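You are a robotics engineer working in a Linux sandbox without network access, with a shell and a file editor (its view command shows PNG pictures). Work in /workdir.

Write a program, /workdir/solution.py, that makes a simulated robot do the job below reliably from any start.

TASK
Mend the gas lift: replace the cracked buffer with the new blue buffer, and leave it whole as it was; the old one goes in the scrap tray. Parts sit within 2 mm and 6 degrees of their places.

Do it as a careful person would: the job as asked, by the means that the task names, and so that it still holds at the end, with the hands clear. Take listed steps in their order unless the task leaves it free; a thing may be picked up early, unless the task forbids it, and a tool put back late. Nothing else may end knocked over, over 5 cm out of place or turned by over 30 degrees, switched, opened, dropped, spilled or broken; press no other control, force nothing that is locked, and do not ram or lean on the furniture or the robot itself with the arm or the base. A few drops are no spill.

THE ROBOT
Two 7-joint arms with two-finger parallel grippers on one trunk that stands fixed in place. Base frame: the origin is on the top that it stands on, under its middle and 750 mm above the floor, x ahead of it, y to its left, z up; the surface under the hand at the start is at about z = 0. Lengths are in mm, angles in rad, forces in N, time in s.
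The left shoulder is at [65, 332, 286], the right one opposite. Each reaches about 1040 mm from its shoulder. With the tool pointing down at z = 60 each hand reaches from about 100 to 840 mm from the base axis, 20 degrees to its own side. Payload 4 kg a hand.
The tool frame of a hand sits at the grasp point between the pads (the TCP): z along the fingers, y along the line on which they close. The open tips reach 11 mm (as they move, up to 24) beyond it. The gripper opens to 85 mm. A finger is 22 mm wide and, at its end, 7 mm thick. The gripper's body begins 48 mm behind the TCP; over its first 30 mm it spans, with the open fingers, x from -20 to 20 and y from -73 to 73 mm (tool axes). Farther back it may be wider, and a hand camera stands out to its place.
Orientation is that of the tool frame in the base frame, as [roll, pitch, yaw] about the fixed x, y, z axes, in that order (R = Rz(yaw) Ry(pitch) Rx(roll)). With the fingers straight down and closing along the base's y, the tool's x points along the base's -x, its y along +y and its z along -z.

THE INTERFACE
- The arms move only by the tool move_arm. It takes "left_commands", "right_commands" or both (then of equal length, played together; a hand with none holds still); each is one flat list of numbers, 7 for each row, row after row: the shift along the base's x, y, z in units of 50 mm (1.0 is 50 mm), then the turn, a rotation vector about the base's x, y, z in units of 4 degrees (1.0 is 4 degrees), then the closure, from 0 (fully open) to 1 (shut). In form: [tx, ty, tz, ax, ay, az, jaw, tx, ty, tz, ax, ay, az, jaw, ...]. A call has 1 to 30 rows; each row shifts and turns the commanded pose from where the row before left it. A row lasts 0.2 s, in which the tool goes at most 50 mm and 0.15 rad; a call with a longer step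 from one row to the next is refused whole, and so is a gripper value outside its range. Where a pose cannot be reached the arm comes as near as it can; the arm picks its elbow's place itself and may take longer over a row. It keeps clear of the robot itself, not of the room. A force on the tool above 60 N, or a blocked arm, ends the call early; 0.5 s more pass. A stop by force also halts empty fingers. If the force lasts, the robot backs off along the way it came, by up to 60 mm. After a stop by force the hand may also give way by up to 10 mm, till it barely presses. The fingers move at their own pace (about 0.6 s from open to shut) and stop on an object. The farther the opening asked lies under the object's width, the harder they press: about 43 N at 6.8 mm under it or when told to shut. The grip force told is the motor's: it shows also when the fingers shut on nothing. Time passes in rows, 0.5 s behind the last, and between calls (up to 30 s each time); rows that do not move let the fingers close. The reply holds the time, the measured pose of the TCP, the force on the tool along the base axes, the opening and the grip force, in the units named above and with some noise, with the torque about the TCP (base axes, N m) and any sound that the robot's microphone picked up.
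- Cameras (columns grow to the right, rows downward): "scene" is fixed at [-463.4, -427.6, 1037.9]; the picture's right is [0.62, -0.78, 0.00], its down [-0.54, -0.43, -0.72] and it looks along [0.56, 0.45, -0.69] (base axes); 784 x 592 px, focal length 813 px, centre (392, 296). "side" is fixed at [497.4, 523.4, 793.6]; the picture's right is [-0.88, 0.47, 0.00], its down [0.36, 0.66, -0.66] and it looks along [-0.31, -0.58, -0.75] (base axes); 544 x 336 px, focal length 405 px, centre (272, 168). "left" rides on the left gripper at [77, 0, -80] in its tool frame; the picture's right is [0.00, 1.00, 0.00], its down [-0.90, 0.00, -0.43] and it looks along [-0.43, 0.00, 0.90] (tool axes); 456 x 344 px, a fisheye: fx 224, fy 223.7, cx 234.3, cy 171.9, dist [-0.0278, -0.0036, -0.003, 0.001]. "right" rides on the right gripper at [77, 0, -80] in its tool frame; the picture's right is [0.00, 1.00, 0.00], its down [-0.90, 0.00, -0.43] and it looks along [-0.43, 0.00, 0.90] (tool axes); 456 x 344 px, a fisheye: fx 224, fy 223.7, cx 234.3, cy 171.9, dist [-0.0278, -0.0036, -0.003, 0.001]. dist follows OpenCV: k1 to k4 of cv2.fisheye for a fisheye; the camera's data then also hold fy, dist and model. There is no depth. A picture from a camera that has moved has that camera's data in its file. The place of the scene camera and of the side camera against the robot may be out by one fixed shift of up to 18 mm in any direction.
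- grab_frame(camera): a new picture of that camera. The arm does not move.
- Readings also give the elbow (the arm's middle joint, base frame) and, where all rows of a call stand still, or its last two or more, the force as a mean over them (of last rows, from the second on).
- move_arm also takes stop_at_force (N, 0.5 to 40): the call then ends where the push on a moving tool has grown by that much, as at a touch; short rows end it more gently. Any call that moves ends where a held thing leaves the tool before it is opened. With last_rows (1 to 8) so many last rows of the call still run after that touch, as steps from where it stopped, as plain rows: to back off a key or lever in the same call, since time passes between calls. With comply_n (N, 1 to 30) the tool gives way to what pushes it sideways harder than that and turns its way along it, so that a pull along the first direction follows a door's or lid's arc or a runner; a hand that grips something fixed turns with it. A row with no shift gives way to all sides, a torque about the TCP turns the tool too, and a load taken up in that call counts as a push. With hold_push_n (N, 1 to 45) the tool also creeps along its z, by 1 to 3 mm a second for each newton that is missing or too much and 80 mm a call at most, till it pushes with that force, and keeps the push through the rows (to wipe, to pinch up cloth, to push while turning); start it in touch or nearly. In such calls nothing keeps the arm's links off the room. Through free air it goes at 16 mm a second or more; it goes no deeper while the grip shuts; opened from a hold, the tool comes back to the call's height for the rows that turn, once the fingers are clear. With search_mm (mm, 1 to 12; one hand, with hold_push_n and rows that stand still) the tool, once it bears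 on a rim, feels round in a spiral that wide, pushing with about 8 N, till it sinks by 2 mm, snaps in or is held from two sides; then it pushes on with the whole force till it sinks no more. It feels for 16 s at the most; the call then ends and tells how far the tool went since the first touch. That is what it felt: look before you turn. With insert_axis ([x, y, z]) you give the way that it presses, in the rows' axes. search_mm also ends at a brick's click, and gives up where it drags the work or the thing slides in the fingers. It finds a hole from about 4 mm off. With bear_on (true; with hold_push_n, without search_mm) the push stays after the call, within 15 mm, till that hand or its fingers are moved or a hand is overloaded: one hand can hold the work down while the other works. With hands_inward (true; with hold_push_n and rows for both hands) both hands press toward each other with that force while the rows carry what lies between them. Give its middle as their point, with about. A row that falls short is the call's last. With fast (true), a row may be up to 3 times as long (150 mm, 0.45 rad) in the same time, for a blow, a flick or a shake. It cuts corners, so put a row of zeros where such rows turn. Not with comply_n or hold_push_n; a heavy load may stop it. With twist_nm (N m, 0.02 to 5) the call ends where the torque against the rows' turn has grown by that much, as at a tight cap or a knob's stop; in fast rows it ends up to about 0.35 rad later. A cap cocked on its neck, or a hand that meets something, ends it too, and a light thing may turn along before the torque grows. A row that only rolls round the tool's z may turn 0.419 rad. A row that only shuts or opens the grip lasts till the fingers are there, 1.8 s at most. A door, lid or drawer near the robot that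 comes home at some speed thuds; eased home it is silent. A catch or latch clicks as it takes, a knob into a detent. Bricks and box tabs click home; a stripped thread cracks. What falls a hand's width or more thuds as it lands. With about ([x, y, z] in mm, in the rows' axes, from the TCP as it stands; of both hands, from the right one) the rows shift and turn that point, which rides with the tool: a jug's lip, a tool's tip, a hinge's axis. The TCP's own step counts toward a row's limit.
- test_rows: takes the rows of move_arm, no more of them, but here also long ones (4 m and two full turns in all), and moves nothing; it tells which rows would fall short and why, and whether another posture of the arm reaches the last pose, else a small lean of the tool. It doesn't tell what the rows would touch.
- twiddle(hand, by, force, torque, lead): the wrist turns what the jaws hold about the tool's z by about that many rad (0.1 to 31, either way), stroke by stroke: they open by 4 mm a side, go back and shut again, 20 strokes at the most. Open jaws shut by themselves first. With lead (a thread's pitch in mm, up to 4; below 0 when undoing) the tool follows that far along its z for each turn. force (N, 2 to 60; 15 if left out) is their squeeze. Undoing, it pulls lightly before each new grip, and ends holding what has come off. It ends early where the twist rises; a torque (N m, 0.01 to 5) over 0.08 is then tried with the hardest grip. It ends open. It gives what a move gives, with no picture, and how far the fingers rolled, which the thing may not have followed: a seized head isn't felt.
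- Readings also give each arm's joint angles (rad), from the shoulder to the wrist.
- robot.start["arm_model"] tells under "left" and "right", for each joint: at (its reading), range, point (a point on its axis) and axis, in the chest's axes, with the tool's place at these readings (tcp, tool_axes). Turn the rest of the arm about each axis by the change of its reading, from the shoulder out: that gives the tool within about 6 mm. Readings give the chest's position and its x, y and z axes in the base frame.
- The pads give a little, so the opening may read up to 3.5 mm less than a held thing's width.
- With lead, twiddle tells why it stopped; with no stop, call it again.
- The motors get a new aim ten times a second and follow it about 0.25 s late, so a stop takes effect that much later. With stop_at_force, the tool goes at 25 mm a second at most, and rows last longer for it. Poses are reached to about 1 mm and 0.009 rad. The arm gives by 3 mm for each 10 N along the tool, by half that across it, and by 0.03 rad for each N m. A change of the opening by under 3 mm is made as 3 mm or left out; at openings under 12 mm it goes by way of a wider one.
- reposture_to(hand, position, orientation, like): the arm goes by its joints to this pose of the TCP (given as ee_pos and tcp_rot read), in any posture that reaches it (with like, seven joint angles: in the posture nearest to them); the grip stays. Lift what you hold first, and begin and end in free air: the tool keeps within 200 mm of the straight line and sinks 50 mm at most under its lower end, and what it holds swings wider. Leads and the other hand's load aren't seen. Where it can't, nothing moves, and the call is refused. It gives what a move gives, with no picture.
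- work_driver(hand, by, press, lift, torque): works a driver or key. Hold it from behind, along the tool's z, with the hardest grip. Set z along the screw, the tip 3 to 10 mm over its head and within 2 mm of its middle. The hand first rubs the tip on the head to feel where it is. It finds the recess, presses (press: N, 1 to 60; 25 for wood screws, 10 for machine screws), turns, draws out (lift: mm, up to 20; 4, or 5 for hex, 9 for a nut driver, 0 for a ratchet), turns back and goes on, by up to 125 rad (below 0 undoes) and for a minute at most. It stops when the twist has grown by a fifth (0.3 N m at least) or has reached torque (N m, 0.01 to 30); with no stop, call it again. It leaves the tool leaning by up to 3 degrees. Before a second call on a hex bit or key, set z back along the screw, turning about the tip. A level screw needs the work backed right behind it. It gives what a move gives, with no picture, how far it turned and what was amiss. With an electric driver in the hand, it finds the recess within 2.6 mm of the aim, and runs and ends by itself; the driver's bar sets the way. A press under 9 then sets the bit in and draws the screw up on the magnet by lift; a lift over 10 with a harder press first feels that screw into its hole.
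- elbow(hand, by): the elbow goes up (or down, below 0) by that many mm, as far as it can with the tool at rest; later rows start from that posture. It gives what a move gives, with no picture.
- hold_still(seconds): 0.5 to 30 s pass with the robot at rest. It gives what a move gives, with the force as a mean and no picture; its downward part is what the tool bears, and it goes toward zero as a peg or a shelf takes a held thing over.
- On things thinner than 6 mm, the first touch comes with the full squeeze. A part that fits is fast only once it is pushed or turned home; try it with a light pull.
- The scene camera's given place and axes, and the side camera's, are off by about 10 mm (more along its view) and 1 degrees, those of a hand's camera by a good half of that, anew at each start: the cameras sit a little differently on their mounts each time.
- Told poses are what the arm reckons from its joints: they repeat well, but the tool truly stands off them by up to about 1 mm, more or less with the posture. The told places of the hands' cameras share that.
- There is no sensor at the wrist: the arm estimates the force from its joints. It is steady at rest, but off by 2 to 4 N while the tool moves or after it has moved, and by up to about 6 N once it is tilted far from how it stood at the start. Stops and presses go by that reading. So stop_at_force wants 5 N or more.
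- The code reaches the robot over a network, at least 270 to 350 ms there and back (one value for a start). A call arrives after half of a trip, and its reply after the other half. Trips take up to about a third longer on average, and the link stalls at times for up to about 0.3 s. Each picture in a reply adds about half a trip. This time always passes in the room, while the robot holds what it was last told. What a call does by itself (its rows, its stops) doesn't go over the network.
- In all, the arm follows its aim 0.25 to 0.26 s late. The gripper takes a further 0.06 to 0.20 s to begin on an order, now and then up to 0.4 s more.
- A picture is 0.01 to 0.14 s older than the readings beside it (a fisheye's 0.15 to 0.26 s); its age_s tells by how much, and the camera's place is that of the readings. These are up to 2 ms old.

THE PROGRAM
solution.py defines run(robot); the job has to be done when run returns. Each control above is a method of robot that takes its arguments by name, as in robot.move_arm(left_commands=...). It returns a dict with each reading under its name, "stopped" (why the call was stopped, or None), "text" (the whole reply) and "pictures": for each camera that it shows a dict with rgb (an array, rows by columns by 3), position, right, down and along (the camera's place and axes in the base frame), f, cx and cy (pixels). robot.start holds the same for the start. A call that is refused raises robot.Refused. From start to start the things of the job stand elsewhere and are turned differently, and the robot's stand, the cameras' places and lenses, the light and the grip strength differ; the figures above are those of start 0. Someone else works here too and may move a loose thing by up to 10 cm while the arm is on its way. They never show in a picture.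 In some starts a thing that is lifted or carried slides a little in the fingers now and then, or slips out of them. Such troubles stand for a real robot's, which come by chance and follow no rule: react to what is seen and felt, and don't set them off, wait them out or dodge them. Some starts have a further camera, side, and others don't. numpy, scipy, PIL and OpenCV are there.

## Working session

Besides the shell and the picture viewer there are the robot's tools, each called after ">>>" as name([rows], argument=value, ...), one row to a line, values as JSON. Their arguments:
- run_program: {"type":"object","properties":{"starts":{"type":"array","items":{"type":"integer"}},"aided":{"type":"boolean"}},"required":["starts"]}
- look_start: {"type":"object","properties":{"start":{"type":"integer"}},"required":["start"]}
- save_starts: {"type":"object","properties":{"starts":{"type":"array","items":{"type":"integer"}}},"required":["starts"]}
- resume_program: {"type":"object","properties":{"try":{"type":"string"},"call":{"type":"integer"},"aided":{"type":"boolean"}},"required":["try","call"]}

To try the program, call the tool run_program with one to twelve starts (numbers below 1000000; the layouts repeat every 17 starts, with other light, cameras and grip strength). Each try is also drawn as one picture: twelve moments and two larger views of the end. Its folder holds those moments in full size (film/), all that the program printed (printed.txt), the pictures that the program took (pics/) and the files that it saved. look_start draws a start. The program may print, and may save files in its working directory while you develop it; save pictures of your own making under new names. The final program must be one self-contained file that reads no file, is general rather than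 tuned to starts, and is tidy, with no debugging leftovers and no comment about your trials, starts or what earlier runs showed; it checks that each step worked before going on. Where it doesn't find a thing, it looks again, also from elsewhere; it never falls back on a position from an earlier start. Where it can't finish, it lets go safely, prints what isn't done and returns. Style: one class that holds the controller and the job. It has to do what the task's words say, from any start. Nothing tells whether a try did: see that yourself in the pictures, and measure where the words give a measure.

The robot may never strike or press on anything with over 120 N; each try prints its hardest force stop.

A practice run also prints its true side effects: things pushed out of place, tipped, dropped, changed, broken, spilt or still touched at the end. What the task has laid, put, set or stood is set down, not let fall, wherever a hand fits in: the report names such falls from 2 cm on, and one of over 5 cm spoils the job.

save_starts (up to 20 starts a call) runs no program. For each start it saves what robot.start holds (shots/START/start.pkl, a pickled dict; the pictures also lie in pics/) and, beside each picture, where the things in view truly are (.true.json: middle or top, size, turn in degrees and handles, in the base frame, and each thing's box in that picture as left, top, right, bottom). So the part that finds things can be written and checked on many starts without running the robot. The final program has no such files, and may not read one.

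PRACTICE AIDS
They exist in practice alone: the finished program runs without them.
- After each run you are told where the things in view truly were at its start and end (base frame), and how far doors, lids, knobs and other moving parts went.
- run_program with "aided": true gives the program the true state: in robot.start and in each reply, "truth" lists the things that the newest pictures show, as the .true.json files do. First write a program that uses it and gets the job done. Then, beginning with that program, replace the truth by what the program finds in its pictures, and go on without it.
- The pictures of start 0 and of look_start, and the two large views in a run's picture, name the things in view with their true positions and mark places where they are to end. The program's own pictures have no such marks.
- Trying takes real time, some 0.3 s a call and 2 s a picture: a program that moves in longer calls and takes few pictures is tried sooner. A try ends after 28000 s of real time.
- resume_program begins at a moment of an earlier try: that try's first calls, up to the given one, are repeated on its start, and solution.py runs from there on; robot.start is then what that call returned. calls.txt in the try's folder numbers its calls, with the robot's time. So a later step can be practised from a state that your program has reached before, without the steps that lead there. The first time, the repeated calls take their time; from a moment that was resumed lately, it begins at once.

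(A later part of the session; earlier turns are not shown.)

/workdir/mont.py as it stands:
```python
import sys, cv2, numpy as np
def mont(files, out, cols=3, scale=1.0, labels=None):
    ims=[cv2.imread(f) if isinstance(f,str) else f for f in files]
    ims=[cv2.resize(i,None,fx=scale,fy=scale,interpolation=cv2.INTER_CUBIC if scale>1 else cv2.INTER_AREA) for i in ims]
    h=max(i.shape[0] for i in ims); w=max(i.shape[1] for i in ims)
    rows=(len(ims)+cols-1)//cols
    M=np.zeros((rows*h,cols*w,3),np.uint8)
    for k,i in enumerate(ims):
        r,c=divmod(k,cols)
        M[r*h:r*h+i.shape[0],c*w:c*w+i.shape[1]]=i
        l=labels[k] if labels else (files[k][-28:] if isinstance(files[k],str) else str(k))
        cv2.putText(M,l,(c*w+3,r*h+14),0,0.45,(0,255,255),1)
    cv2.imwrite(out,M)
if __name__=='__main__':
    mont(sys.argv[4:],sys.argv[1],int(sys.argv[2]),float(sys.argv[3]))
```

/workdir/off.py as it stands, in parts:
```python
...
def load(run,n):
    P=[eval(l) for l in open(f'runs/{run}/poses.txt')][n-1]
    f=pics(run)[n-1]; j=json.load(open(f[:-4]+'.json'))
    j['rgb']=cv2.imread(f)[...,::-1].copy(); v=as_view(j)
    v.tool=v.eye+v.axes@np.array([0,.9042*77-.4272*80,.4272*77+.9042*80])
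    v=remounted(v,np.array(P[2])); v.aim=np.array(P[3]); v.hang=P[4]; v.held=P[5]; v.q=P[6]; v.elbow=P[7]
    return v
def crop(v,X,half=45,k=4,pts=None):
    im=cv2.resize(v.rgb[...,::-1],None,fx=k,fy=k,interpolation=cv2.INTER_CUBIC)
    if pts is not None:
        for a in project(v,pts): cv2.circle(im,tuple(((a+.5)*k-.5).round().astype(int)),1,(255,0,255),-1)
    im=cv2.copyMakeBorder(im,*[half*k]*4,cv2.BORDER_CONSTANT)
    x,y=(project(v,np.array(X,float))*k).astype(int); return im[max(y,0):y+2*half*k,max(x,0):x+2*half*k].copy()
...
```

```bash
cd /workdir && sed -n 330,900p core.py; cat devtail.py build.py
```

```text
                self.follow_tool()
                self.aim[2], self.axes = self.read('ee_pos')[2], tool_axes(self.aim)
                return True
            self.aim, self.axes = chunk[-1].copy(), tool_axes(chunk[-1])
        return False

    def follow_tool(self):
        """Takes the measured place as the commanded one where the two have parted."""
        place = np.array(self.read('ee_pos'))
        self.aim[:3] = np.where(abs(place - self.aim[:3]) > .8, place, self.aim[:3])

    def move(self, *goals, stride=35.):
        """A move through free air that ends at rest."""
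        stopped = self.play(self.steps(goals, stride) + [goals[-1]] * 3)
        if stopped and not self.holding_nothing():
            raise RuntimeError(f"the arm was stopped: {self.reading['stopped']}")
        if stopped:
            self.move(*goals[-1:], stride=stride)
        if np.linalg.norm(self.read('ee_pos') - self.aim[:3]) > 4:
            raise RuntimeError('the arm did not get to where it was sent')
        self.follow_tool()

    def holding_nothing(self):
        return self.held is not None and self.read('width') < 2 * self.held.radius - 5

    def feel_down(self, lowest, expected, force=6.):
        """Sinks till it touches, creeping past the expected heights. Tells whether it touched."""
        heights = [self.aim[2]]
        while heights[-1] > lowest:
            close = any(z - 3 < heights[-1] < z + 7 for z in expected)
            heights.append(max(lowest, heights[-1] - (1. if close else 4.)))
        poses = [self.aim + (z - self.aim[2]) * RISE for z in heights[1:]]
        return self.play(poses + poses[-1:], stop_at_force=force)

    def feel_in(self, force):
        """Feels round for the rod or peg under the held part, and pushes the part down it."""
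        self.reading = self.robot.move_arm(**self.command(self.rows([self.aim] * 2)), hold_push_n=force,
                                           search_mm=4, insert_axis=[0, 0, -1])
        self.dev_text()  #D
        self.aim[:3] = self.read('ee_pos')
        self.axes = Rotation.from_euler('xyz', self.read('tcp_rot')).as_matrix()

    def set_jaws(self, *openings):
        rows = [[0] * 6 + [1 - opening / FULL_OPENING] for opening in openings]
        self.reading = self.robot.move_arm(**self.command(rows))
        self.dev_text()  #D
        self.opening = openings[-1]

    def route(self, start, goal):
        """Up, across and down, as high as the stand needs and the arm's length allows."""
        if np.linalg.norm((goal - start)[:2]) < 25 and abs(goal - start)[3:].max() < .2:
            return [goal]
        line = np.linspace(start, goal, 5)
        for pose in line:
            lowest, pose[2] = min(start[2], goal[2]), np.clip(max(start[2], goal[2]), *CRUISE)
            while pose[2] > lowest + 5 and self.overreach(pose) > 4:
                pose[2] -= 5
        return [*line, goal]

    def travel(self, goal):
        route = self.route(self.aim, goal)
        if not self.reachable(route):
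            self.dev('UNREACHABLE', self.aim, goal, self.robot.test_rows(**self.command(self.rows(route)))['text'])  #D
            raise RuntimeError('a place is out of reach')
        self.move(*route)

    # Choosing how to stand

    def wrist(self, pose):
        return pose[:3] - WRIST * tool_axes(pose)[:, 2] - self.shoulder

    def overreach(self, pose):
        """By about how far a pose lies outside the easy range of the elbow and of the wrist's bend."""
        wrist = self.wrist(pose)
        length = np.linalg.norm(wrist)
        cosine = (length ** 2 + FOREARM ** 2 - UPPER_ARM ** 2) / (2 * length * FOREARM)
        forearm_rise = np.arcsin(wrist[2] / length) - np.arccos(np.clip(cosine, -1, 1))
        bend = forearm_rise + pose[4] * np.cos(pose[3] - np.arctan2(wrist[1], wrist[0]))
        return max(REACH[0] - length, length - REACH[1], 200 * (bend - .38), 0)

    def obstacles(self):
        """Upright cylinders (x, y, radius, top) that the hand has to keep clear of."""
        things = [[*self.stand.pose[:2], 27, ROD_TOP + 4]] + [[*self.where(peg), 7, PEG_TOP] for peg in self.pegs]
        things += [[*self.where(part.site), part.radius, part.site.z + part.height + 2]
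                   for part in self.parts.values() if part.site and part.site.base is not self.stand]
        return np.array(things)

    def strain(self, pose, rise, opening=0., obstacles=()):
        """A cost for working from a pose up to rise above it: zero if it is roomy and in easy reach."""
        wrist = self.wrist(pose)
        twist = pose[3] - np.arctan2(wrist[1], wrist[0]) - self.untwisted
        cost = .4 * max(self.overreach(pose), self.overreach(pose + rise * RISE)) + 20 * max(abs(twist) - 2.45, 0)
        if len(obstacles):
            fingers = [[x, side * (opening / 2 + y), z, radius] for x in (-6, 6) for side in (-1, 1)
                       for y, z, radius in ((0, 18, 7), (4, 18, 7), (8, 0, 10))]
            spheres = np.r_[HAND, fingers]
            centres = pose[:3] + spheres[:, :3] @ tool_axes(pose).T
            beside = np.linalg.norm(centres[:, None, :2] - obstacles[:, :2], axis=-1) - obstacles[:, 2]
            gaps = np.hypot(np.maximum(beside, 0), np.maximum(centres[:, 2:] - obstacles[:, 3], 0)) - spheres[:, 3:]
            cost += .5 * max(6 - gaps.min(), 0)
        return cost

    @staticmethod
    def grasp_pose(part, xy, z, yaw, lean):
        """The pose that holds a part whose underside is at z, the fingertips as low whatever the lean."""
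        height = z + part.hang - FINGER * (1 - np.cos(lean)) + 11 * abs(np.sin(lean))
        return np.r_[xy + 18 * np.sin(lean) * heading(yaw), height, yaw, lean]

    @staticmethod
    def lift_at(part, site):
        """How far the hand hovers above its grasp at a site."""
        return max(site.pin or 0, site.z + min(part.height, 10)) - site.z + HOVER

    @staticmethod
    def opening_for(part):
        return 2 * part.radius + max(11, .8 * part.radius)

    def grasps(self, part, site, lean):
        """(cost, pose) of the grasps at a site with this lean, the best first."""
        xy, obstacles = self.where(site), self.obstacles()
        obstacles = obstacles[np.linalg.norm(obstacles[:, :2] - xy, axis=1) > 6]
        choices = []
        for turn in np.radians(np.arange(-300, 301, 12)):
            pose = self.grasp_pose(part, xy, site.z, self.work_yaw + turn, lean)
            strain = self.strain(pose, self.lift_at(part, site), self.opening_for(part), obstacles)
            choices.append((strain + .5 * abs(turn), pose))
        return sorted(choices, key=lambda choice: choice[0])

    def plan(self, part, targets):
        """The target, and the poses at both ends, of the easiest way to bring a part to one of the targets."""
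        plans = []
        for lean in sorted(np.arange(-6, 7) * .075, key=abs):
            if abs(lean) > part.lean + 1e-6 or any(plan[0] < 8 * abs(lean) for plan in plans[:-3]):
                continue
            starts = self.grasps(part, part.site, lean)[:2]
            plans += [(first + second + 8 * abs(lean), target, start, end) for target in targets
                      for second, end in self.grasps(part, target, lean)[:2] for first, start in starts]
        for cost, target, start, end in sorted(plans, key=lambda plan: plan[0])[:25]:
            above_start = start + self.lift_at(part, part.site) * RISE
            above_end = end + self.lift_at(part, target) * RISE
            if self.reachable([*self.route(self.aim, above_start), start,
                               *self.route(above_start, above_end), end]):
                self.dev('plan', part.name, cost, start, end)  #D
                return target, start, end
            self.dev('plan refused', cost, start, end)  #D
        raise RuntimeError(f'there is no way to carry the {part.name}')

    # Seeing

    def look(self):
        view = as_view(self.robot.grab_frame(camera=self.hand)['pictures'][self.hand])
        self.dev_picture()  #D
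        view.tool = view.eye + view.axes @ self.tool_in_camera
        return remounted(view, self.mount)

    def survey(self):
        """Finds the stand, the board and the tray roughly, from higher up if the first pictures don't do."""
        views = [as_view(self.robot.start['pictures'][name]) for name in ('left', 'right', 'scene')]
        for attempt in range(2):
            scores = {}
            for thing in (self.stand, self.board, self.tray):
                thing.pose, scores[thing.name] = find_square(views, thing)
            self.dev('survey', scores)  #D
            if min(scores.values()) > .45:
                return
            views = []
            for hand in ('left', 'right'):
                self.use_arm(hand)
                self.move(np.r_[self.shoulder[0] + 330, .6 * self.shoulder[1], 480, self.aim[3], 0])
                views.append(self.look())
        raise RuntimeError(f'the {min(scores, key=scores.get)} was not found')

    def choose_arm(self):
        """Takes the arm with the most reach to spare, and puts the other one aside."""
        places = ((self.stand, 190, 0), (self.stand, 360, 0), (self.board, 40, 0), (self.tray, 35, 90))

        def spare(hand):
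            lengths = [(np.linalg.norm(np.r_[thing.pose[:2], z + WRIST] - self.shoulder_of(hand)), allowance)
                       for thing, z, allowance in places]
            return min(min(length - REACH[0], REACH[1] - length) + allowance for length, allowance in lengths)

        idle, working = sorted(('left', 'right'), key=spare)
        self.dev('arm', working, spare(working), spare(idle))  #D
        pegs = self.board.pose[:2] + grid((0, 0), 60, 60).reshape(-1, 2)
        ends = np.r_[pegs, [self.stand.pose[:2], self.tray.pose[:2]]]
        self.use_arm(idle)
        self.fold_arm(np.linspace(self.shoulder_of(working)[:2], ends, 12).reshape(-1, 2))
        self.use_arm(working)

        def strain(yaw):
            return (3 * self.strain(np.r_[self.stand.pose[:2], 200, yaw, 0], 0) + .05 * abs(yaw - self.aim[3])
                    + np.mean([self.strain(np.r_[xy, 40, yaw, 0], 0, 36, self.obstacles()) for xy in pegs]))

        self.work_yaw = min(self.aim[3] + np.arange(-3.2, 3.3, .1), key=strain)

    def fold_arm(self, busy):
        """Draws the hand in to its shoulder, and swings it no farther than it takes to leave busy places free."""
        away = self.aim[:2] - self.shoulder[:2]
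        bearing = np.arctan2(away[1], away[0])

        def folded(swing):
            return np.r_[self.shoulder[:2] + 165 * heading(bearing + swing), 440, self.aim[3] + swing, 0]

        def cost(swing):
            return max(250 - np.linalg.norm(busy - folded(swing)[:2], axis=1).min(), 0) / 30 + abs(swing)

        for swing in sorted(np.sign(self.shoulder[1]) * np.arange(0, 2.5, .1), key=cost):
            way = [folded(part) for part in np.linspace(0, swing, 6)]
            if self.reachable(way):
                self.dev('fold', swing, cost(swing), way[-1])  #D
                self.move(*way)
                return

    def calibrate(self):
        """Finds how the camera truly sits on the hand, by looking at the stand and the board from all sides."""
        away = self.stand.pose[:2] - self.shoulder[:2]
        inward = np.sign(np.arctan2(away[1], away[0]) + self.untwisted - self.work_yaw)
        views = []
        for turn, ahead, z in ((0, 30, 340), (1, 40, 290), (2, 0, 265), (2, 65, 250), (1, 0, 265), (0, 65, 250),
                               (0, 0, 265)):
            yaw = self.work_yaw + inward * turn
            goal = np.r_[self.stand.pose[:2] + ahead * heading(yaw), z, yaw, 0]
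            if self.reachable(self.route(self.aim, goal)):
                self.travel(goal)
                views.append(self.look())
                if len(views) == 1:
                    self.stand.pose = find_square(views, self.stand)[0]
        if len(views) < 4:
            raise RuntimeError('the stand is out of reach')
        self.stand.pose, self.board.pose = (find_square(views, thing)[0] for thing in (self.stand, self.board))

        def outlines(values):
            lines = []
            for view in (remounted(view, values[:6]) for view in views):
                lines += [slab_outline(view, values[6:9], self.stand.half, self.stand.top),
                          slab_outline(view, values[9:12], values[12:14], self.board.top),
                          round_outline(view, values[6:8] + values[14:], cap.radius, cap.seat, cap.seat + 13.5)]
            return lines

        cap = self.parts['cap']
        fields = [tinted(view, tint) for view in views for tint in (self.stand.tint, self.board.tint, (1, -1, 0))]
        guess = np.r_[np.zeros(6), self.stand.pose, self.board.pose, self.board.half, 0, 0]
        spread = [6] * 3 + [.012] * 3 + [10, 10, .1] * 2 + [3, 3, 1, 1]
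        values, share = fit_outlines(fields, outlines, guess, spread, (20, 14, 10, 6, 3, 2))
        self.dev('calibration', len(views), share, values[:3], 1000 * values[3:6], values[6:])  #D
        if share < .5:
            raise RuntimeError('the stand and the board could not be measured')
        self.mount, self.stand.pose, self.board.pose, self.board.half = np.split(values[:14], [6, 9, 12])
        self.views = [remounted(view, self.mount) for view in views]
        self.track(self.stand, self.views[-1])
        rod = fit_outlines(fields[-1:], lambda xy: [round_outline(self.views[-1], xy, cap.radius, cap.seat,
                                                                  cap.seat + 13.5)], values[6:8], [3, 3], (4, 2))[0]
        self.rod_offset = rod - self.stand.pose[:2]
        self.dev('rod offset', self.rod_offset)  #D
        for name in (*COVERING, 'cracked buffer'):
            self.parts[name].site = self.on_rod(self.parts[name])

    def track(self, thing, view):
        """Updates the pose of the stand, the board or the tray from a view. Tells whether it was seen."""
        if thing is self.tray:
            pose, score = find_square([view], thing)
            self.dev('track tray', pose, score)  #D
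            if score > .55:
                thing.pose = pose
            return score > .55
        field, guess = tinted(view, thing.tint), thing.pose
        for attempt in range(2):
            pose, share = fit_outlines([field], lambda pose: [slab_outline(view, pose, thing.half, thing.top)],
                                       guess, [10, 10, .1], (10, 5, 2))
            self.dev('track', thing.name, pose - thing.pose, share)  #D
            if share > .4:
                thing.pose = pose
                return True
            guess = find_square([view], thing)[0]
            guess[2] += np.round((thing.pose[2] - guess[2]) / (np.pi / 2)) * np.pi / 2
        return False

    def overlook(self, xy, z):
        """A view down on a place, from a pose within easy reach near it."""
        choices = [np.r_[cell, z, self.work_yaw + turn, 0] for cell in grid(xy, 120, 20).reshape(-1, 2)
                   for turn in (0, -.6, .6)]

        def cost(pose):
            off_centre = np.linalg.norm(pose[:2] - 15 * heading(pose[3]) - xy)
            return self.strain(pose, 0, 40, self.obstacles()) + off_centre / 40 + abs(pose[3] - self.work_yaw)

        for pose in sorted(choices, key=cost)[:40:4]:
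            if self.reachable(self.route(self.aim, pose)):
                self.travel(pose)
                return self.look()
        raise RuntimeError('a place to look at is out of reach')

    def map_board(self):
        """Finds the pegs and the new buffer."""
        view = self.overlook(self.board.pose[:2], 130)
        self.views.append(view)
        if not self.track(self.board, view):
            raise RuntimeError('the peg board was not found')
        rims = [(7, 0, False), (7, PEG_SEAT - BOARD_TOP, True), (3, PEG_TOP - BOARD_TOP - 1, True)]
        cells = self.board.pose[:2] + grid((0, 0), 84, 1.5).reshape(-1, 2) @ spin(self.board.pose[2]).T
        scores = rim_scores(view, at_height(cells, BOARD_TOP), rims)
        for _ in range(8):
            xy, score = match_rims(view, cells[scores.argmax()], BOARD_TOP, rims, 1.5)
            scores[np.linalg.norm(cells - xy, axis=1) < 20] = -1
            blue = colour_map([view], 'blue', at_height(grid(xy, 4, 2), PEG_SEAT)).mean()
            self.dev('peg', self.site(self.board, xy, 0).spot, score, blue)  #D
            if score > .24 and blue < .3:
                self.pegs.append(self.site(self.board, xy, PEG_SEAT, PEG_TOP))
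        self.spot(self.parts['new buffer'], view)

    def ground(self, xy):
        """The site on whatever lies under a point: the board, the stand's plate, the tray or the table."""
        for base, z in ((self.board, BOARD_TOP), (self.stand, self.stand.top), (self.tray, TRAY_FLOOR)):
            if (abs((xy - base.pose[:2]) @ spin(base.pose[2])) < base.half).all():
                return self.site(base, xy, z)
        return self.site(None, xy, 0.)

    def spot(self, part, view):
        """Looks all over a view for a part, and notes its site. Tells whether it was seen."""
        cells = grid(view.eye, 300, 2)
        shares = colour_map([view], 'blue', at_height(cells, BOARD_TOP + 12))
        distance = np.linalg.norm(grid((0, 0), 30, 2), axis=-1)
        inside, around = distance < part.radius, distance > part.radius + 11
        scores = cv2.filter2D(shares, -1, np.float32(inside / inside.sum() - 3 * around / around.sum()))
        xy = cells.reshape(-1, 2)[scores.argmax()]
        xy, score = match_rims(view, xy, self.ground(xy).z, part.rims, 9)
        self.dev('spot', part.name, xy, scores.max(), score)  #D
        if scores.max() > .4 and score > .25:
            part.site = self.ground(xy)
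        return part.site is not None

    def search(self, part):
        for xy in (self.aim[:2], self.board.pose[:2], self.stand.pose[:2], self.tray.pose[:2]):
            if self.spot(part, self.overlook(xy, 150 if np.linalg.norm(xy - self.stand.pose[:2]) > 150 else 260)):
                return
        raise RuntimeError(f'the {part.name} was not found')

    # Places for parts

    def parking(self, part):
        """Free places where a part can wait: pegs for washers, the table for the tube, else the bare board."""
        things = self.obstacles()

        def room(xy, others=things):
            return (np.linalg.norm(others[:, :2] - xy, axis=1) - others[:, 2]).min()

        if 'washer' in part.name:
            others = things[1 + len(self.pegs):]
            return [peg for peg in self.pegs if room(self.where(peg), others) > part.radius + 4]
        if part.name == 'tube':
            return self.free_table(part)
        cells = self.board.pose[:2] + grid((0, 0), 70, 10).reshape(-1, 2) @ spin(self.board.pose[2]).T
        return self.best_of(self.board, BOARD_TOP, 40, cells, [
            self.strain(np.r_[xy, 35, self.work_yaw, 0], 40) + .2 * max(42 - room(xy), 0) for xy in cells])

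    def free_table(self, part):
        cells = grid(self.stand.pose, 480, 5)
        green = np.max([colour_map([view], 'green', at_height(cells, 0)) for view in self.views], 0) > .5
        green = cv2.morphologyEx(np.uint8(green), cv2.MORPH_CLOSE, np.ones((2, 2), np.uint8))
        low = green.copy()
        for thing in (self.stand, self.board, self.tray):
            low[(abs((cells - thing.pose[:2]) @ spin(thing.pose[2])) < thing.half + 25).all(-1)] = 1
        room, headroom = (5 * cv2.distanceTransform(np.pad(free, 1), cv2.DIST_L2, 5)[1:-1:4, 1:-1:4].ravel()
                          for free in (green, low))
        cells = cells[::4, ::4].reshape(-1, 2)[room > 50]
        cramped = (np.maximum(95 - room, 0) + 1.5 * np.maximum(125 - headroom, 0))[room > 50]
        posts = np.array([self.shoulder_of('left')[:2], self.shoulder_of('right')[:2], (0, 0)])
        costs = [self.strain(np.r_[xy, part.hang, self.work_yaw, 0], 230) + .05 * lack
                 + .03 * max(240 - np.linalg.norm(xy - posts, axis=1).min(), 0)
                 + .003 * np.linalg.norm(xy - self.stand.pose[:2]) for xy, lack in zip(cells, cramped)]
        return self.best_of(None, 0., 70, cells, costs)

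    def best_of(self, base, z, apart, cells, costs):
        """Sites at the cheapest few cells that lie well apart."""
        chosen = []
        for index in np.argsort(costs):
            if len(chosen) < 3 and costs[index] < min(costs) + 1.5 and all(
                    np.linalg.norm(cells[index] - xy) > apart for xy in chosen):
                chosen.append(cells[index])
        self.dev('sites', np.array(chosen), min(costs))  #D
        return [self.site(base, xy, z) for xy in chosen]

    # Handling

    def sight(self, part, site, view):
        """Where a part lies that is expected at a site, or None."""
        if site.base is not None and not self.track(site.base, view):
            return None
        xy, score = match_rims(view, self.where(site), site.z, part.rims, 4.5)
        self.dev('sight', part.name, xy - self.where(site), score)  #D
        if site.base is self.stand:
            return self.where(site)
        return xy if score > .15 else None

    def pick(self, part, pose):
        site = part.site
        self.opening = self.opening_for(part)
        self.travel(pose + self.lift_at(part, site) * RISE)
        xy = self.sight(part, site, self.look())
        if xy is None:
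            part.site = None
            raise RuntimeError(f'the {part.name} is not where it was')
        pose = self.grasp_pose(part, xy, site.z, *pose[3:])
        self.play(self.steps([pose + (self.aim[2] - pose[2] - 8) * RISE], 10))
        if self.feel_down(pose[2], [pose[2] - 4]):
            self.dev('touched', self.aim[2] - pose[2])  #D
            if self.aim[2] > pose[2] + 3:
                raise RuntimeError(f'something is in the way of the {part.name}')
            self.play([self.aim + 1.3 * RISE])
        width = 2 * part.radius
        self.set_jaws(*np.repeat(width + np.array([6, 2.5, -1, -7]), [2, 2, 3, 4]))
        self.dev('grip', part.name, self.read('width'), self.read('force'), self.read('ee_pos') - pose[:3])  #D
        if not -3.5 < self.read('width') - width < 1.5:
            raise RuntimeError(f'the {part.name} was not gripped')
        self.held, self.hang = part, self.aim[2] - site.z
        start = self.aim
        if part.name == 'tube' and site.base is self.stand:
            self.free_tube()
        else:
            self.play(self.steps([start + 16 * RISE], 1))
            self.dev('lifted', self.read('force'), self.read('ee_pos') - self.aim[:3])  #D
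        self.move(start + self.lift_at(part, site) * RISE, stride=8)
        part.site = None

    def washer_clings(self):
        """Whether a bright rim shows in the hole of the lifted tube."""
        view, tube = self.look(), self.held
        xy = match_rims(view, view.tool[:2], view.tool[2] - self.hang, tube.rims, 4.5)[0]
        hole = at_height(grid(xy, 3, .5), view.tool[2] - self.hang + tube.height + 4)
        face = at_height(grid(xy - 16 * heading(self.aim[3]), 3, .5), hole[0, 0, 2] - 4)
        grey = tinted(view, (1 / 3,) * 3)
        glint = sample(grey, project(view, hole)).max() - np.median(sample(grey, project(view, face)))
        self.dev('glint', glint)  #D
        return glint > 25

    def free_tube(self):
        """Lifts the tube a little. While the greasy washer clings in it, it is kept low over the rod."""
        seated = self.aim
        for _ in range(40):
            self.move(seated + 29 * RISE, stride=4)
            if not self.washer_clings():
                return
            self.feel_down(seated[2] + 10, [seated[2] + 18])
            self.reading = self.robot.hold_still(seconds=25)
            self.dev_text()  #D
        raise RuntimeError('the upper washer stays in the tube')

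    def put(self, part, site, pose):
        pose = pose.copy()
        pose[2] = site.z + self.hang
        self.travel(pose + self.lift_at(part, site) * RISE)
        view = self.look()
        if site.base is not None and not self.track(site.base, view):
            raise RuntimeError(f'the {site.base.name} was not found')
        nominal = view.tool[:2] - 18 * np.sin(pose[4]) * heading(pose[3])
        xy, score = match_rims(view, nominal, view.tool[2] - self.hang, part.rims, 4.5)
        self.dev('in hand', part.name, (xy - nominal) @ spin(pose[3]), score, self.read('width'))  #D
        if site.base is self.stand: self.dev('rod', match_rims(view, self.where(site), ROD_TOP, [(3.5, 0, True), (4, -1, False)], 3), self.where(site))  #D
        along, across = (xy - nominal) @ spin(pose[3])
        self.jaw_middles.append(across)
        xy = nominal + spin(pose[3]) @ [along, np.median(self.jaw_middles)]
        pose[:2] = self.where(site) + view.tool[:2] - xy
        entry = (site.pin or site.z) + self.hang - (125 if part.name == 'tube' and site.pin else 0)
        self.play(self.steps([pose + (self.aim[2] - pose[2] - 8) * RISE], 10))
        touched = self.feel_down(pose[2] - 5, [entry, pose[2]])
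        self.dev('down', touched, self.aim[2] - pose[2], self.aim[2] - entry, self.read('force'))  #D
        if site.pin and (self.aim[2] > pose[2] + 1.5 or part.name == 'cap'):
            self.feel_in(38 if part.name == 'cap' else 8)
            self.dev('felt in', self.aim[:3] - pose[:3], self.read('force'), self.read('width'))  #D
        if not touched or abs(self.aim[2] - pose[2]) > 3.5:
            raise RuntimeError(f'the {part.name} did not go to its place')
        self.set_jaws(*np.repeat([2 * part.radius + 3, self.opening_for(part)], 3))
        self.held, part.site = None, site
        self.move(self.aim + self.lift_at(part, site) * RISE, stride=10)
        if site.base is not self.tray and self.sight(part, site, self.look()) is None:
            raise RuntimeError(f'the {part.name} is not where it was put')

    def carry(self, part, targets):
        """Brings a part to the handiest of the targets, starting over from what it sees after a mishap."""
        for attempt in range(4):
            try:
                if self.held is None:
                    if part.site is None:
                        self.search(part)
                    target, start, end = self.plan(part, targets)
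                    self.pick(part, start)
                self.put(part, target, end)
                return
            except RuntimeError as mishap:
                self.dev('MISHAP', mishap, self.read('width'), self.aim)  #D
                self.robot.grab_frame(camera=self.hand); self.dev_picture()  #D
                if attempt == 3 or self.holding_nothing():
                    raise
                if self.held is None:
                    self.set_jaws(*[self.opening_for(part)] * 3)
                self.move(self.aim + 50 * RISE, stride=10)

    # The job

    def mend(self):
        self.survey()
        self.choose_arm()
        self.calibrate()
        self.map_board()
        for name in COVERING:
            self.carry(self.parts[name], self.parking(self.parts[name]))
        self.carry(self.parts['cracked buffer'], [self.site(self.tray, self.tray.pose[:2], TRAY_FLOOR, 30.)])
        for name in ('new buffer', *COVERING[::-1]):
            self.carry(self.parts[name], [self.on_rod(self.parts[name])])
        self.move(self.aim + 60 * RISE)

    def run(self):
        try:
            self.mend()
            print('The gas lift is mended.')
        except (RuntimeError, self.robot.Refused) as trouble:
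            print(f'Not done: {trouble}.')


def run(robot):
    GasLiftRepair(robot).run()

np.set_printoptions(precision=2, suppress=True, linewidth=200)
class _Dev(GasLiftRepair):
    n = 0
    def dev(self, *a):
        def f(x):
            if isinstance(x, (float, np.floating)): return '%.2f' % x
            if isinstance(x, np.ndarray): return '[' + ' '.join('%.2f' % v for v in x.ravel()) + ']'
            if isinstance(x, tuple): return ' '.join(f(v) for v in x)
            if isinstance(x, dict): return ' '.join(k + ' ' + f(v) for k, v in x.items())
            return str(x)
        with open('log.txt', 'a') as o: o.write('%.0f p%d ' % (self.reading['time_s'], self.n) + ' '.join(f(x) for x in a) + '\n')
    def dev_picture(self):
        self.n += 1
        with open('poses.txt', 'a') as o: o.write(repr((self.n, self.hand, self.mount.tolist(), self.aim.tolist(), getattr(self, 'hang', 0), self.held.name if self.held else None, self.read('joint angles'), self.read('elbow'))) + '\n')
    def dev_text(self):
        for l in self.reading['text'].split('\n'):
            if not l.startswith(('left_', 'right_', 'chest', 'time_s', 'left joints', 'right joints', 'stops so far')) and 'as much as was asked' not in l and l.strip(): self.dev('TEXT', l[:160])
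def run(robot):
    j = _Dev(robot); j.run(); j.dev('END')
import sys
src=open('core.py').read()
if sys.argv[1:]==['final']:
    out=''.join(l for l in src.splitlines(True) if not l.rstrip().endswith('#D'))
else:
    out=src+open('devtail.py').read()+(open(sys.argv[1]).read() if sys.argv[1:] else '')
compile(out,'solution.py','exec'); open('solution.py','w').write(out)
```

```bash
cd /workdir && ls runs | tail -30; ls runs/020_start12; grep -c glint runs/020_start12/log.txt; grep glint runs/020_start12/log.txt | awk '{printf "%s:%s ", $1,$4}'; echo; grep glint runs/019_start0/log.txt | awk '{printf "%s:%s ", $1,$4}'; echo; grep glint runs/016_start0/log.txt | awk '{printf "%s:%s ", $1,$4}'; echo;  grep glint runs/020_start4/log.txt | awk '{printf "%s:%s ", $1,$4}'; nproc; free -g
```

```text
004_start0
005_start0
006_start0
007_start0
008_start0
008_start1
008_start10
008_start17
008_start18
008_start4
008_start6
008_start9
009_start4
010_start4
011_start4
012_start4
013_start18
014_start0
015_start2
016_start0
017_start0
018_start0
019_start0
019_start1
019_start12
019_start2
020_start1
020_start12
020_start2
020_start4
calls.txt
film
film.png
log.txt
pics
poses.txt
printed.txt
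solution.py
36
145:157.61 177:121.34 208:126.20 240:130.80 272:129.86 304:131.89 336:132.39 368:132.64 400:135.27 430:129.51 461:132.59 492:122.03 523:127.14 554:128.05 585:128.67 617:138.76 649:127.22 679:129.07 711:117.69 743:116.72 773:126.74 805:121.04 837:165.35 869:154.96 900:157.29 932:150.32 964:138.21 995:119.91 1027:119.05 1059:116.12 1091:117.17 1122:136.31 1153:106.83 1183:133.71 1214:152.37 1246:0.42 
137:160.04 168:161.51 200:152.56 232:136.55 264:159.64 296:159.78 327:151.04 359:142.72 391:8.67 
137:153.74 169:152.28 201:150.48 231:146.64 262:143.85 294:159.17 326:5.79 
140:77.98 172:26.47 204:23.56 2
               total        used        free      shared  buff/cache   available
Mem:               3           0           3           0           0           3
Swap:              0           0           0
```

```bash
cd /workdir && grep -v glint runs/020_start12/log.txt | grep -v "track\|peg \[" | cut -c1-170 | awk 'NR<=45'; cat off.py
```

```text
0 p0 survey stand 0.89 peg board 0.91 scrap tray 0.98
0 p0 arm right -1.20 -156.54
0 p0 fold 0.00 0.00 [183.86 221.20 440.00 0.00 0.00]
36 p7 calibration 7 0.92 [0.27 -0.37 1.16] [12.71 0.93 2.16] [296.84 -301.04 0.87 459.52 -438.63 0.99 100.15 94.26 0.09 0.21]
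36 p7 rod offset [-0.05 0.07]
43 p8 spot new buffer [492.85 -526.95] 0.84 0.59
43 p8 sites [430.05 -502.32 379.75 -469.62 537.38 -428.98] 0.00
43 p8 plan cap 0.00 [296.62 -300.79 225.50 0.90 0.00] [430.05 -502.32 35.50 0.90 0.00]
49 p9 sight cap [-0.20 -0.35] 0.49
56 p9 grip cap 19.90 [1.6, -1.0, 1.0] [0.18 0.28 0.20]
60 p9 TEXT heard: pop
60 p9 lifted [-0.5, -0.3, -1.3] [0.08 0.18 -0.10]
67 p10 in hand cap [-1.62 0.19] 0.29 19.90
71 p10 down True 6.30 6.30 [0.3, -0.2, 1.8]
71 p10 MISHAP the cap did not go to its place 19.90 [430.86 -500.60 41.80 0.90 0.00]
76 p12 in hand cap [-1.62 0.19] 0.29 19.90
81 p12 down True 3.50 3.50 [1.9, -2.0, -0.2]
86 p13 sight cap [1.35 -0.75] 0.54
86 p13 plan top washer 0.00 [296.72 -300.78 216.50 0.90 0.00] [493.14 -387.94 38.50 0.90 0.00]
91 p14 sight top washer [0.00 0.20] 0.62
99 p14 grip top washer 26.00 [1.3, 1.0, 0.7] [0.41 0.04 0.10]
103 p14 lifted [-0.3, -2.2, -2.3] [0.11 0.44 0.00]
110 p15 in hand top washer [0.12 -0.16] 0.34 26.00
116 p15 down True 0.10 -6.90 [1.0, -0.3, 0.0]
120 p16 sight top washer [-0.40 0.00] 0.34
120 p16 sites [236.84 -500.71 356.84 -600.71 296.84 -560.71] 0.78
120 p16 plan tube 0.00 [296.79 -300.64 192.00 0.90 0.00] [236.84 -500.71 127.00 0.90 0.00]
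127 p17 sight tube [0.40 -0.05] 0.64
142 p17 grip tube 50.10 [0.2, -0.3, 1.1] [-0.53 -0.29 -0.50]
1256 p54 in hand tube [0.74 -0.37] 0.33 50.10
1261 p54 down True 0.10 0.10 [1.1, -0.5, -3.0]
1266 p55 sight tube [0.20 -0.95] 0.52
1266 p55 plan upper washer 0.00 [296.73 -301.01 208.30 0.90 0.00] [406.57 -410.64 38.30 0.90 0.00]
1271 p56 sight upper washer [-0.20 0.55] 0.37
1279 p56 grip upper washer 26.00 [-1.8, -0.3, 1.5] [-0.27 -0.81 0.50]
1283 p56 lifted [0.7, -0.2, -1.5] [-0.27 -0.71 -0.10]
1290 p57 in hand upper washer [2.11 -0.24] 0.35 26.00
1296 p57 down True 0.20 -6.80 [0.4, -0.2, 0.7]
1301 p58 sight upper washer [-0.20 -0.95] 0.33
1301 p58 sites [362.27 -458.59 542.08 -420.29 406.71 -463.59] 0.00
1301 p58 plan bearing 0.00 [296.87 -300.79 207.50 0.90 0.00] [362.27 -458.59 34.50 0.90 0.00]
1307 p59 sight bearing [-0.75 0.55] 0.28
1315 p59 grip bearing 22.10 [-1.6, -0.6, 0.9] [0.19 0.18 0.20]
1319 p59 lifted [-0.5, -0.1, -0.8] [0.29 0.18 0.10]
1326 p60 in hand bearing [0.56 -0.07] 0.29 22.10
import glob, json, importlib.util, numpy as np, cv2, ast
from mont import mont
np.set_printoptions(precision=2, suppress=True, linewidth=200)
from core import *
def pics(run):
    F=sorted(f for f in glob.glob(f'runs/{run}/pics/*.png') if not f.split('/')[-1].startswith('000'))
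    return F
def load(run,n):
    P=[eval(l) for l in open(f'runs/{run}/poses.txt')][n-1]
    f=pics(run)[n-1]; j=json.load(open(f[:-4]+'.json'))
    j['rgb']=cv2.imread(f)[...,::-1].copy(); v=as_view(j)
    v.tool=v.eye+v.axes@np.array([0,.9042*77-.4272*80,.4272*77+.9042*80])
    v=remounted(v,np.array(P[2])); v.aim=np.array(P[3]); v.hang=P[4]; v.held=P[5]; v.q=P[6]; v.elbow=P[7]
    return v
def crop(v,X,half=45,k=4,pts=None):
    im=cv2.resize(v.rgb[...,::-1],None,fx=k,fy=k,interpolation=cv2.INTER_CUBIC)
    if pts is not None:
        for a in project(v,pts): cv2.circle(im,tuple(((a+.5)*k-.5).round().astype(int)),1,(255,0,255),-1)
    im=cv2.copyMakeBorder(im,*[half*k]*4,cv2.BORDER_CONSTANT)
    x,y=(project(v,np.array(X,float))*k).astype(int); return im[max(y,0):y+2*half*k,max(x,0):x+2*half*k].copy()
def circ(xy,z,rims,n=32):
    return np.concatenate([at_height(np.array(xy)+r*heading(np.linspace(0,2*np.pi,n,endpoint=False)),z+h) for r,h,_ in rims])
```

```bash
cd /workdir && grep -v glint runs/020_start12/log.txt | grep -v "track\|peg \[" | cut -c1-170 | awk 'NR>45' | grep -v "plan\|lifted\|sites" | cut -c1-140; echo; grep -v "track\|peg \[" runs/020_start4/log.txt | grep -v "plan\|lifted\|sites" | cut -c1-140
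```

```text
1332 p60 down True 0.60 0.60 [-1.1, -0.3, 1.2]
1336 p61 sight bearing [0.55 -0.95] 0.45
1342 p62 sight lower washer [0.40 0.00] 0.38
1350 p62 grip lower washer 25.50 [-0.3, -0.3, 0.5] [-0.05 -0.54 -0.50]
1362 p63 in hand lower washer [1.49 -0.03] 0.36 25.50
1368 p63 down True -0.30 -7.30 [1.6, -0.3, 1.0]
1372 p64 sight lower washer [0.40 -0.40] 0.34
1378 p65 sight cracked buffer [-0.55 -1.30] 0.35
1388 p65 grip cracked buffer 22.10 [0.0, 0.8, 2.2] [0.30 0.56 0.64]
1402 p66 in hand cracked buffer [-1.06 -0.27] 0.40 22.10
1409 p66 down True 0.44 -25.56 [-1.1, -0.6, 1.2]
1423 p67 sight new buffer [-0.75 0.55] 0.59
1431 p67 grip new buffer 19.30 [0.8, 1.0, 1.8] [0.43 -0.69 0.00]
1442 p68 in hand new buffer [1.09 0.16] 0.30 19.30
1442 p68 rod [296.84 -301.56] 0.25 [296.84 -300.81]
1447 p68 down True 44.20 -2.80 [-0.1, 0.3, -1.4]
1453 p68 TEXT the right tool went since the first touch: [-0.3, -0.3, -44.5]
1453 p68 TEXT stopped in row 2 (right hand): it sank and bears again, or is held from two sides; the commanded pose is now the measured one
1453 p68 felt in [0.17 0.53 -0.10] [0.7, -0.2, 2.9] 21.30
1458 p69 sight new buffer [0.00 -0.55] 0.38
1464 p70 sight lower washer [0.20 -0.20] 0.38
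1471 p70 grip lower washer 25.50 [0.5, 0.2, 1.4] [0.23 -0.20 0.00]
1482 p71 in hand lower washer [0.53 -0.03] 0.35 25.50
1482 p71 rod [296.96 -302.55] 0.26 [296.96 -300.85]
1489 p71 down True 0.00 -29.00 [-0.5, 1.8, 0.1]
1495 p72 sight lower washer [0.40 -0.55] 0.36
1500 p73 sight bearing [0.40 -0.75] 0.45
1508 p73 grip bearing 22.10 [-0.6, -0.2, 1.1] [0.53 0.56 0.60]
1518 p74 in hand bearing [0.12 -0.16] 0.30 22.10
1518 p74 rod [296.20 -301.69] 0.26 [296.95 -300.74]
1526 p74 down True 0.40 -26.60 [0.6, 0.2, 1.2]
1531 p75 sight bearing [0.55 0.75] 0.26
1537 p76 sight upper washer [-0.20 -0.75] 0.35
1544 p76 grip upper washer 26.00 [0.9, -0.6, 0.9] [0.38 0.77 -0.20]
1555 p77 in hand upper washer [0.12 -0.16] 0.35 26.00
1555 p77 rod [295.94 -301.53] 0.28 [296.89 -300.78]
1562 p77 down True -0.40 -21.40 [-0.8, -0.2, 2.1]
1567 p78 sight upper washer [0.20 -0.20] 0.38
1572 p79 sight tube [0.20 -0.95] 0.54
1579 p79 grip tube 50.10 [-0.7, -0.2, 0.5] [0.36 0.56 0.00]
1590 p80 in hand tube [0.50 -0.31] 0.40 50.10
1590 p80 rod [295.12 -303.30] 0.05 [296.62 -301.25]
1602 p80 down True 11.50 -7.50 [1.4, 1.6, -3.5]
1609 p80 TEXT the right tool went since the first touch: [-0.1, 1.1, 0.3]
1609 p80 TEXT stopped in row 2 (right hand): it sank and bears again, or is held from two sides; the commanded pose is now the measured one
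1609 p80 felt in [0.28 1.87 0.00] [-0.3, -0.6, -1.8] 50.10
1616 p81 sight tube [0.00 0.55] 0.65
1622 p82 sight top washer [-0.95 0.00] 0.37
1630 p82 grip top washer 26.00 [0.2, 0.4, 0.4] [0.29 0.66 0.30]
1640 p83 in hand top washer [0.12 -0.16] 0.35 26.00
1640 p83 rod [296.78 -301.38] 0.59 [296.98 -300.83]
1647 p83 down True -0.20 -13.20 [0.0, 0.2, 0.8]
1652 p84 sight top washer [0.35 0.00] 0.61
1658 p85 sight cap [0.95 -0.55] 0.55
1666 p85 grip cap 19.60 [0.1, 1.7, 0.6] [0.14 0.11 -0.20]
1677 p86 in hand cap [-6.26 0.33] 0.29 19.60
1677 p86 rod [295.48 -302.36] 0.21 [296.78 -301.06]
1683 p86 down True 0.90 -9.10 [1.2, 1.4, -0.6]
1691 p86 TEXT the right tool went since the first touch: [0.0, 0.1, -4.7]
1691 p86 TEXT heard: snap
1691 p86 TEXT stopped in row 2 (right hand): it sank and bears again, or is held from two sides; the commanded pose is now the measured one
1691 p86 felt in [-0.18 -0.01 -3.90] [-0.1, 0.7, 0.7] 19.30
1691 p86 MISHAP the cap did not go to its place 19.30 [300.40 -296.10 221.60 0.90 0.00]
1694 p87 TEXT heard: pop
1696 p88 in hand cap [-3.62 -0.26] 0.35 19.30
1696 p88 rod [292.97 -297.89] 0.14 [296.77 -301.09]
1701 p88 down True 5.10 -4.90 [0.9, -0.1, 2.6]
1705 p88 TEXT the right tool went since the first touch: [0.5, 1.2, -8.4]
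1705 p88 TEXT heard: snap
1705 p88 TEXT stopped in row 2 (right hand): it sank and bears again, or is held from two sides; the commanded pose is now the measured one
1705 p88 felt in [1.61 2.25 -4.00] [0.4, -0.2, 1.2] 19.30
1705 p88 MISHAP the cap did not go to its place 19.30 [300.50 -295.90 221.50 0.90 0.00]
1707 p89 TEXT heard: pop
1709 p90 in hand cap [-3.62 -0.26] 0.35 19.30
1709 p90 rod [296.78 -301.84] 0.26 [296.73 -300.89]
1714 p90 down True 6.00 -4.00 [0.9, 0.8, 1.6]
1718 p90 TEXT the right tool went since the first touch: [2.1, 2.0, -8.9]
1718 p90 TEXT stopped in row 2 (right hand): it sank and bears again, or is held from two sides; the commanded pose is now the measured one
1718 p90 felt in [1.74 2.05 -2.90] [-0.4, 1.2, 3.2] 19.30
1722 p91 sight cap [0.20 0.00] 0.50
1725 p91 END

0 p0 survey stand 0.87 peg board 0.91 scrap tray 0.93
0 p0 arm right 90.25 -94.12
0 p0 fold 0.00 0.00 [172.18 208.98 440.00 -0.00 0.00]
37 p7 calibration 7 0.92 [2.91 -1.42 -8.92] [5.51 10.96 -5.81] [389.18 -166.86 1.00 484.67 -348.93 0.79 100.11 94.61 0.21 -0.26]
37 p7 rod offset [0.17 -0.30]
45 p8 spot new buffer [472.43 -415.45] 0.76 0.62
50 p9 sight cap [-0.35 -0.95] 0.47
58 p9 grip cap 19.60 [-1.1, 0.4, 1.4] [0.23 0.35 -0.30]
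62 p9 TEXT heard: pop
69 p10 in hand cap [-1.56 0.84] 0.30 19.20
75 p10 down True -0.20 -0.20 [-0.7, 0.6, 1.0]
80 p11 sight cap [1.15 0.95] 0.59
86 p12 sight top washer [-0.20 0.20] 0.62
93 p12 grip top washer 25.20 [-0.3, 0.4, 0.9] [0.59 0.70 0.10]
104 p13 in hand top washer [-0.77 -0.08] 0.31 25.20
111 p13 down True 0.10 -6.90 [-0.2, 0.9, -0.2]
115 p14 sight top washer [0.40 0.20] 0.35
122 p15 sight tube [0.20 0.00] 0.65
137 p15 grip tube 48.80 [1.4, 0.9, 0.2] [-0.05 0.31 0.90]
140 p16 glint 77.98
172 p17 glint 26.47
204 p18 glint 23.56
215 p19 in hand tube [-2.30 2.76] 0.17 48.40
218 p19 down True 9.10 9.10 [-0.3, 1.1, -3.3]
218 p19 MISHAP the tube did not go to its place 48.40 [290.66 -424.81 136.10 1.20 0.00]
223 p21 in hand tube [-3.25 2.17] 0.17 48.40
227 p21 down True 9.10 9.10 [-0.4, 1.9, -2.9]
227 p21 MISHAP the tube did not go to its place 48.40 [292.70 -424.07 136.10 1.20 0.00]
232 p23 in hand tube [-3.98 0.87] 0.19 48.40
236 p23 down True 9.00 9.00 [0.6, 1.2, -2.3]
236 p23 MISHAP the tube did not go to its place 48.40 [291.68 -423.40 136.00 1.20 0.00]
241 p25 in hand tube [-3.25 2.17] 0.17 48.40
245 p25 down True 8.90 8.90 [0.1, 1.2, -3.0]
245 p25 MISHAP the tube did not go to its place 48.40 [291.43 -424.08 135.90 1.20 0.00]
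245 p26 END
```

```bash
cd /workdir && cat > v/a.py <<'E'
import sys; sys.path.insert(0,'/workdir')
from off import *
ims=[]
for run,ns in (('020_start12',(10,12,86,88)),('019_start0',()),):
    for n in ns:
        v=load(run,n); X=v.tool-[0,0,v.hang-10]
        ims.append(crop(v,X,45,4))
row1=np.hstack(ims); ims=[]
for n in (15,16,17,19):
    v=load('020_start4',n); X=v.tool if n>15 else np.array([389.3,-167.1,196])
    ims.append(crop(v,X,90,2))
cv2.imwrite('v/a.png',np.vstack([row1,np.hstack(ims)]))
E
python3 v/a.py
```

```text
(no output)
```

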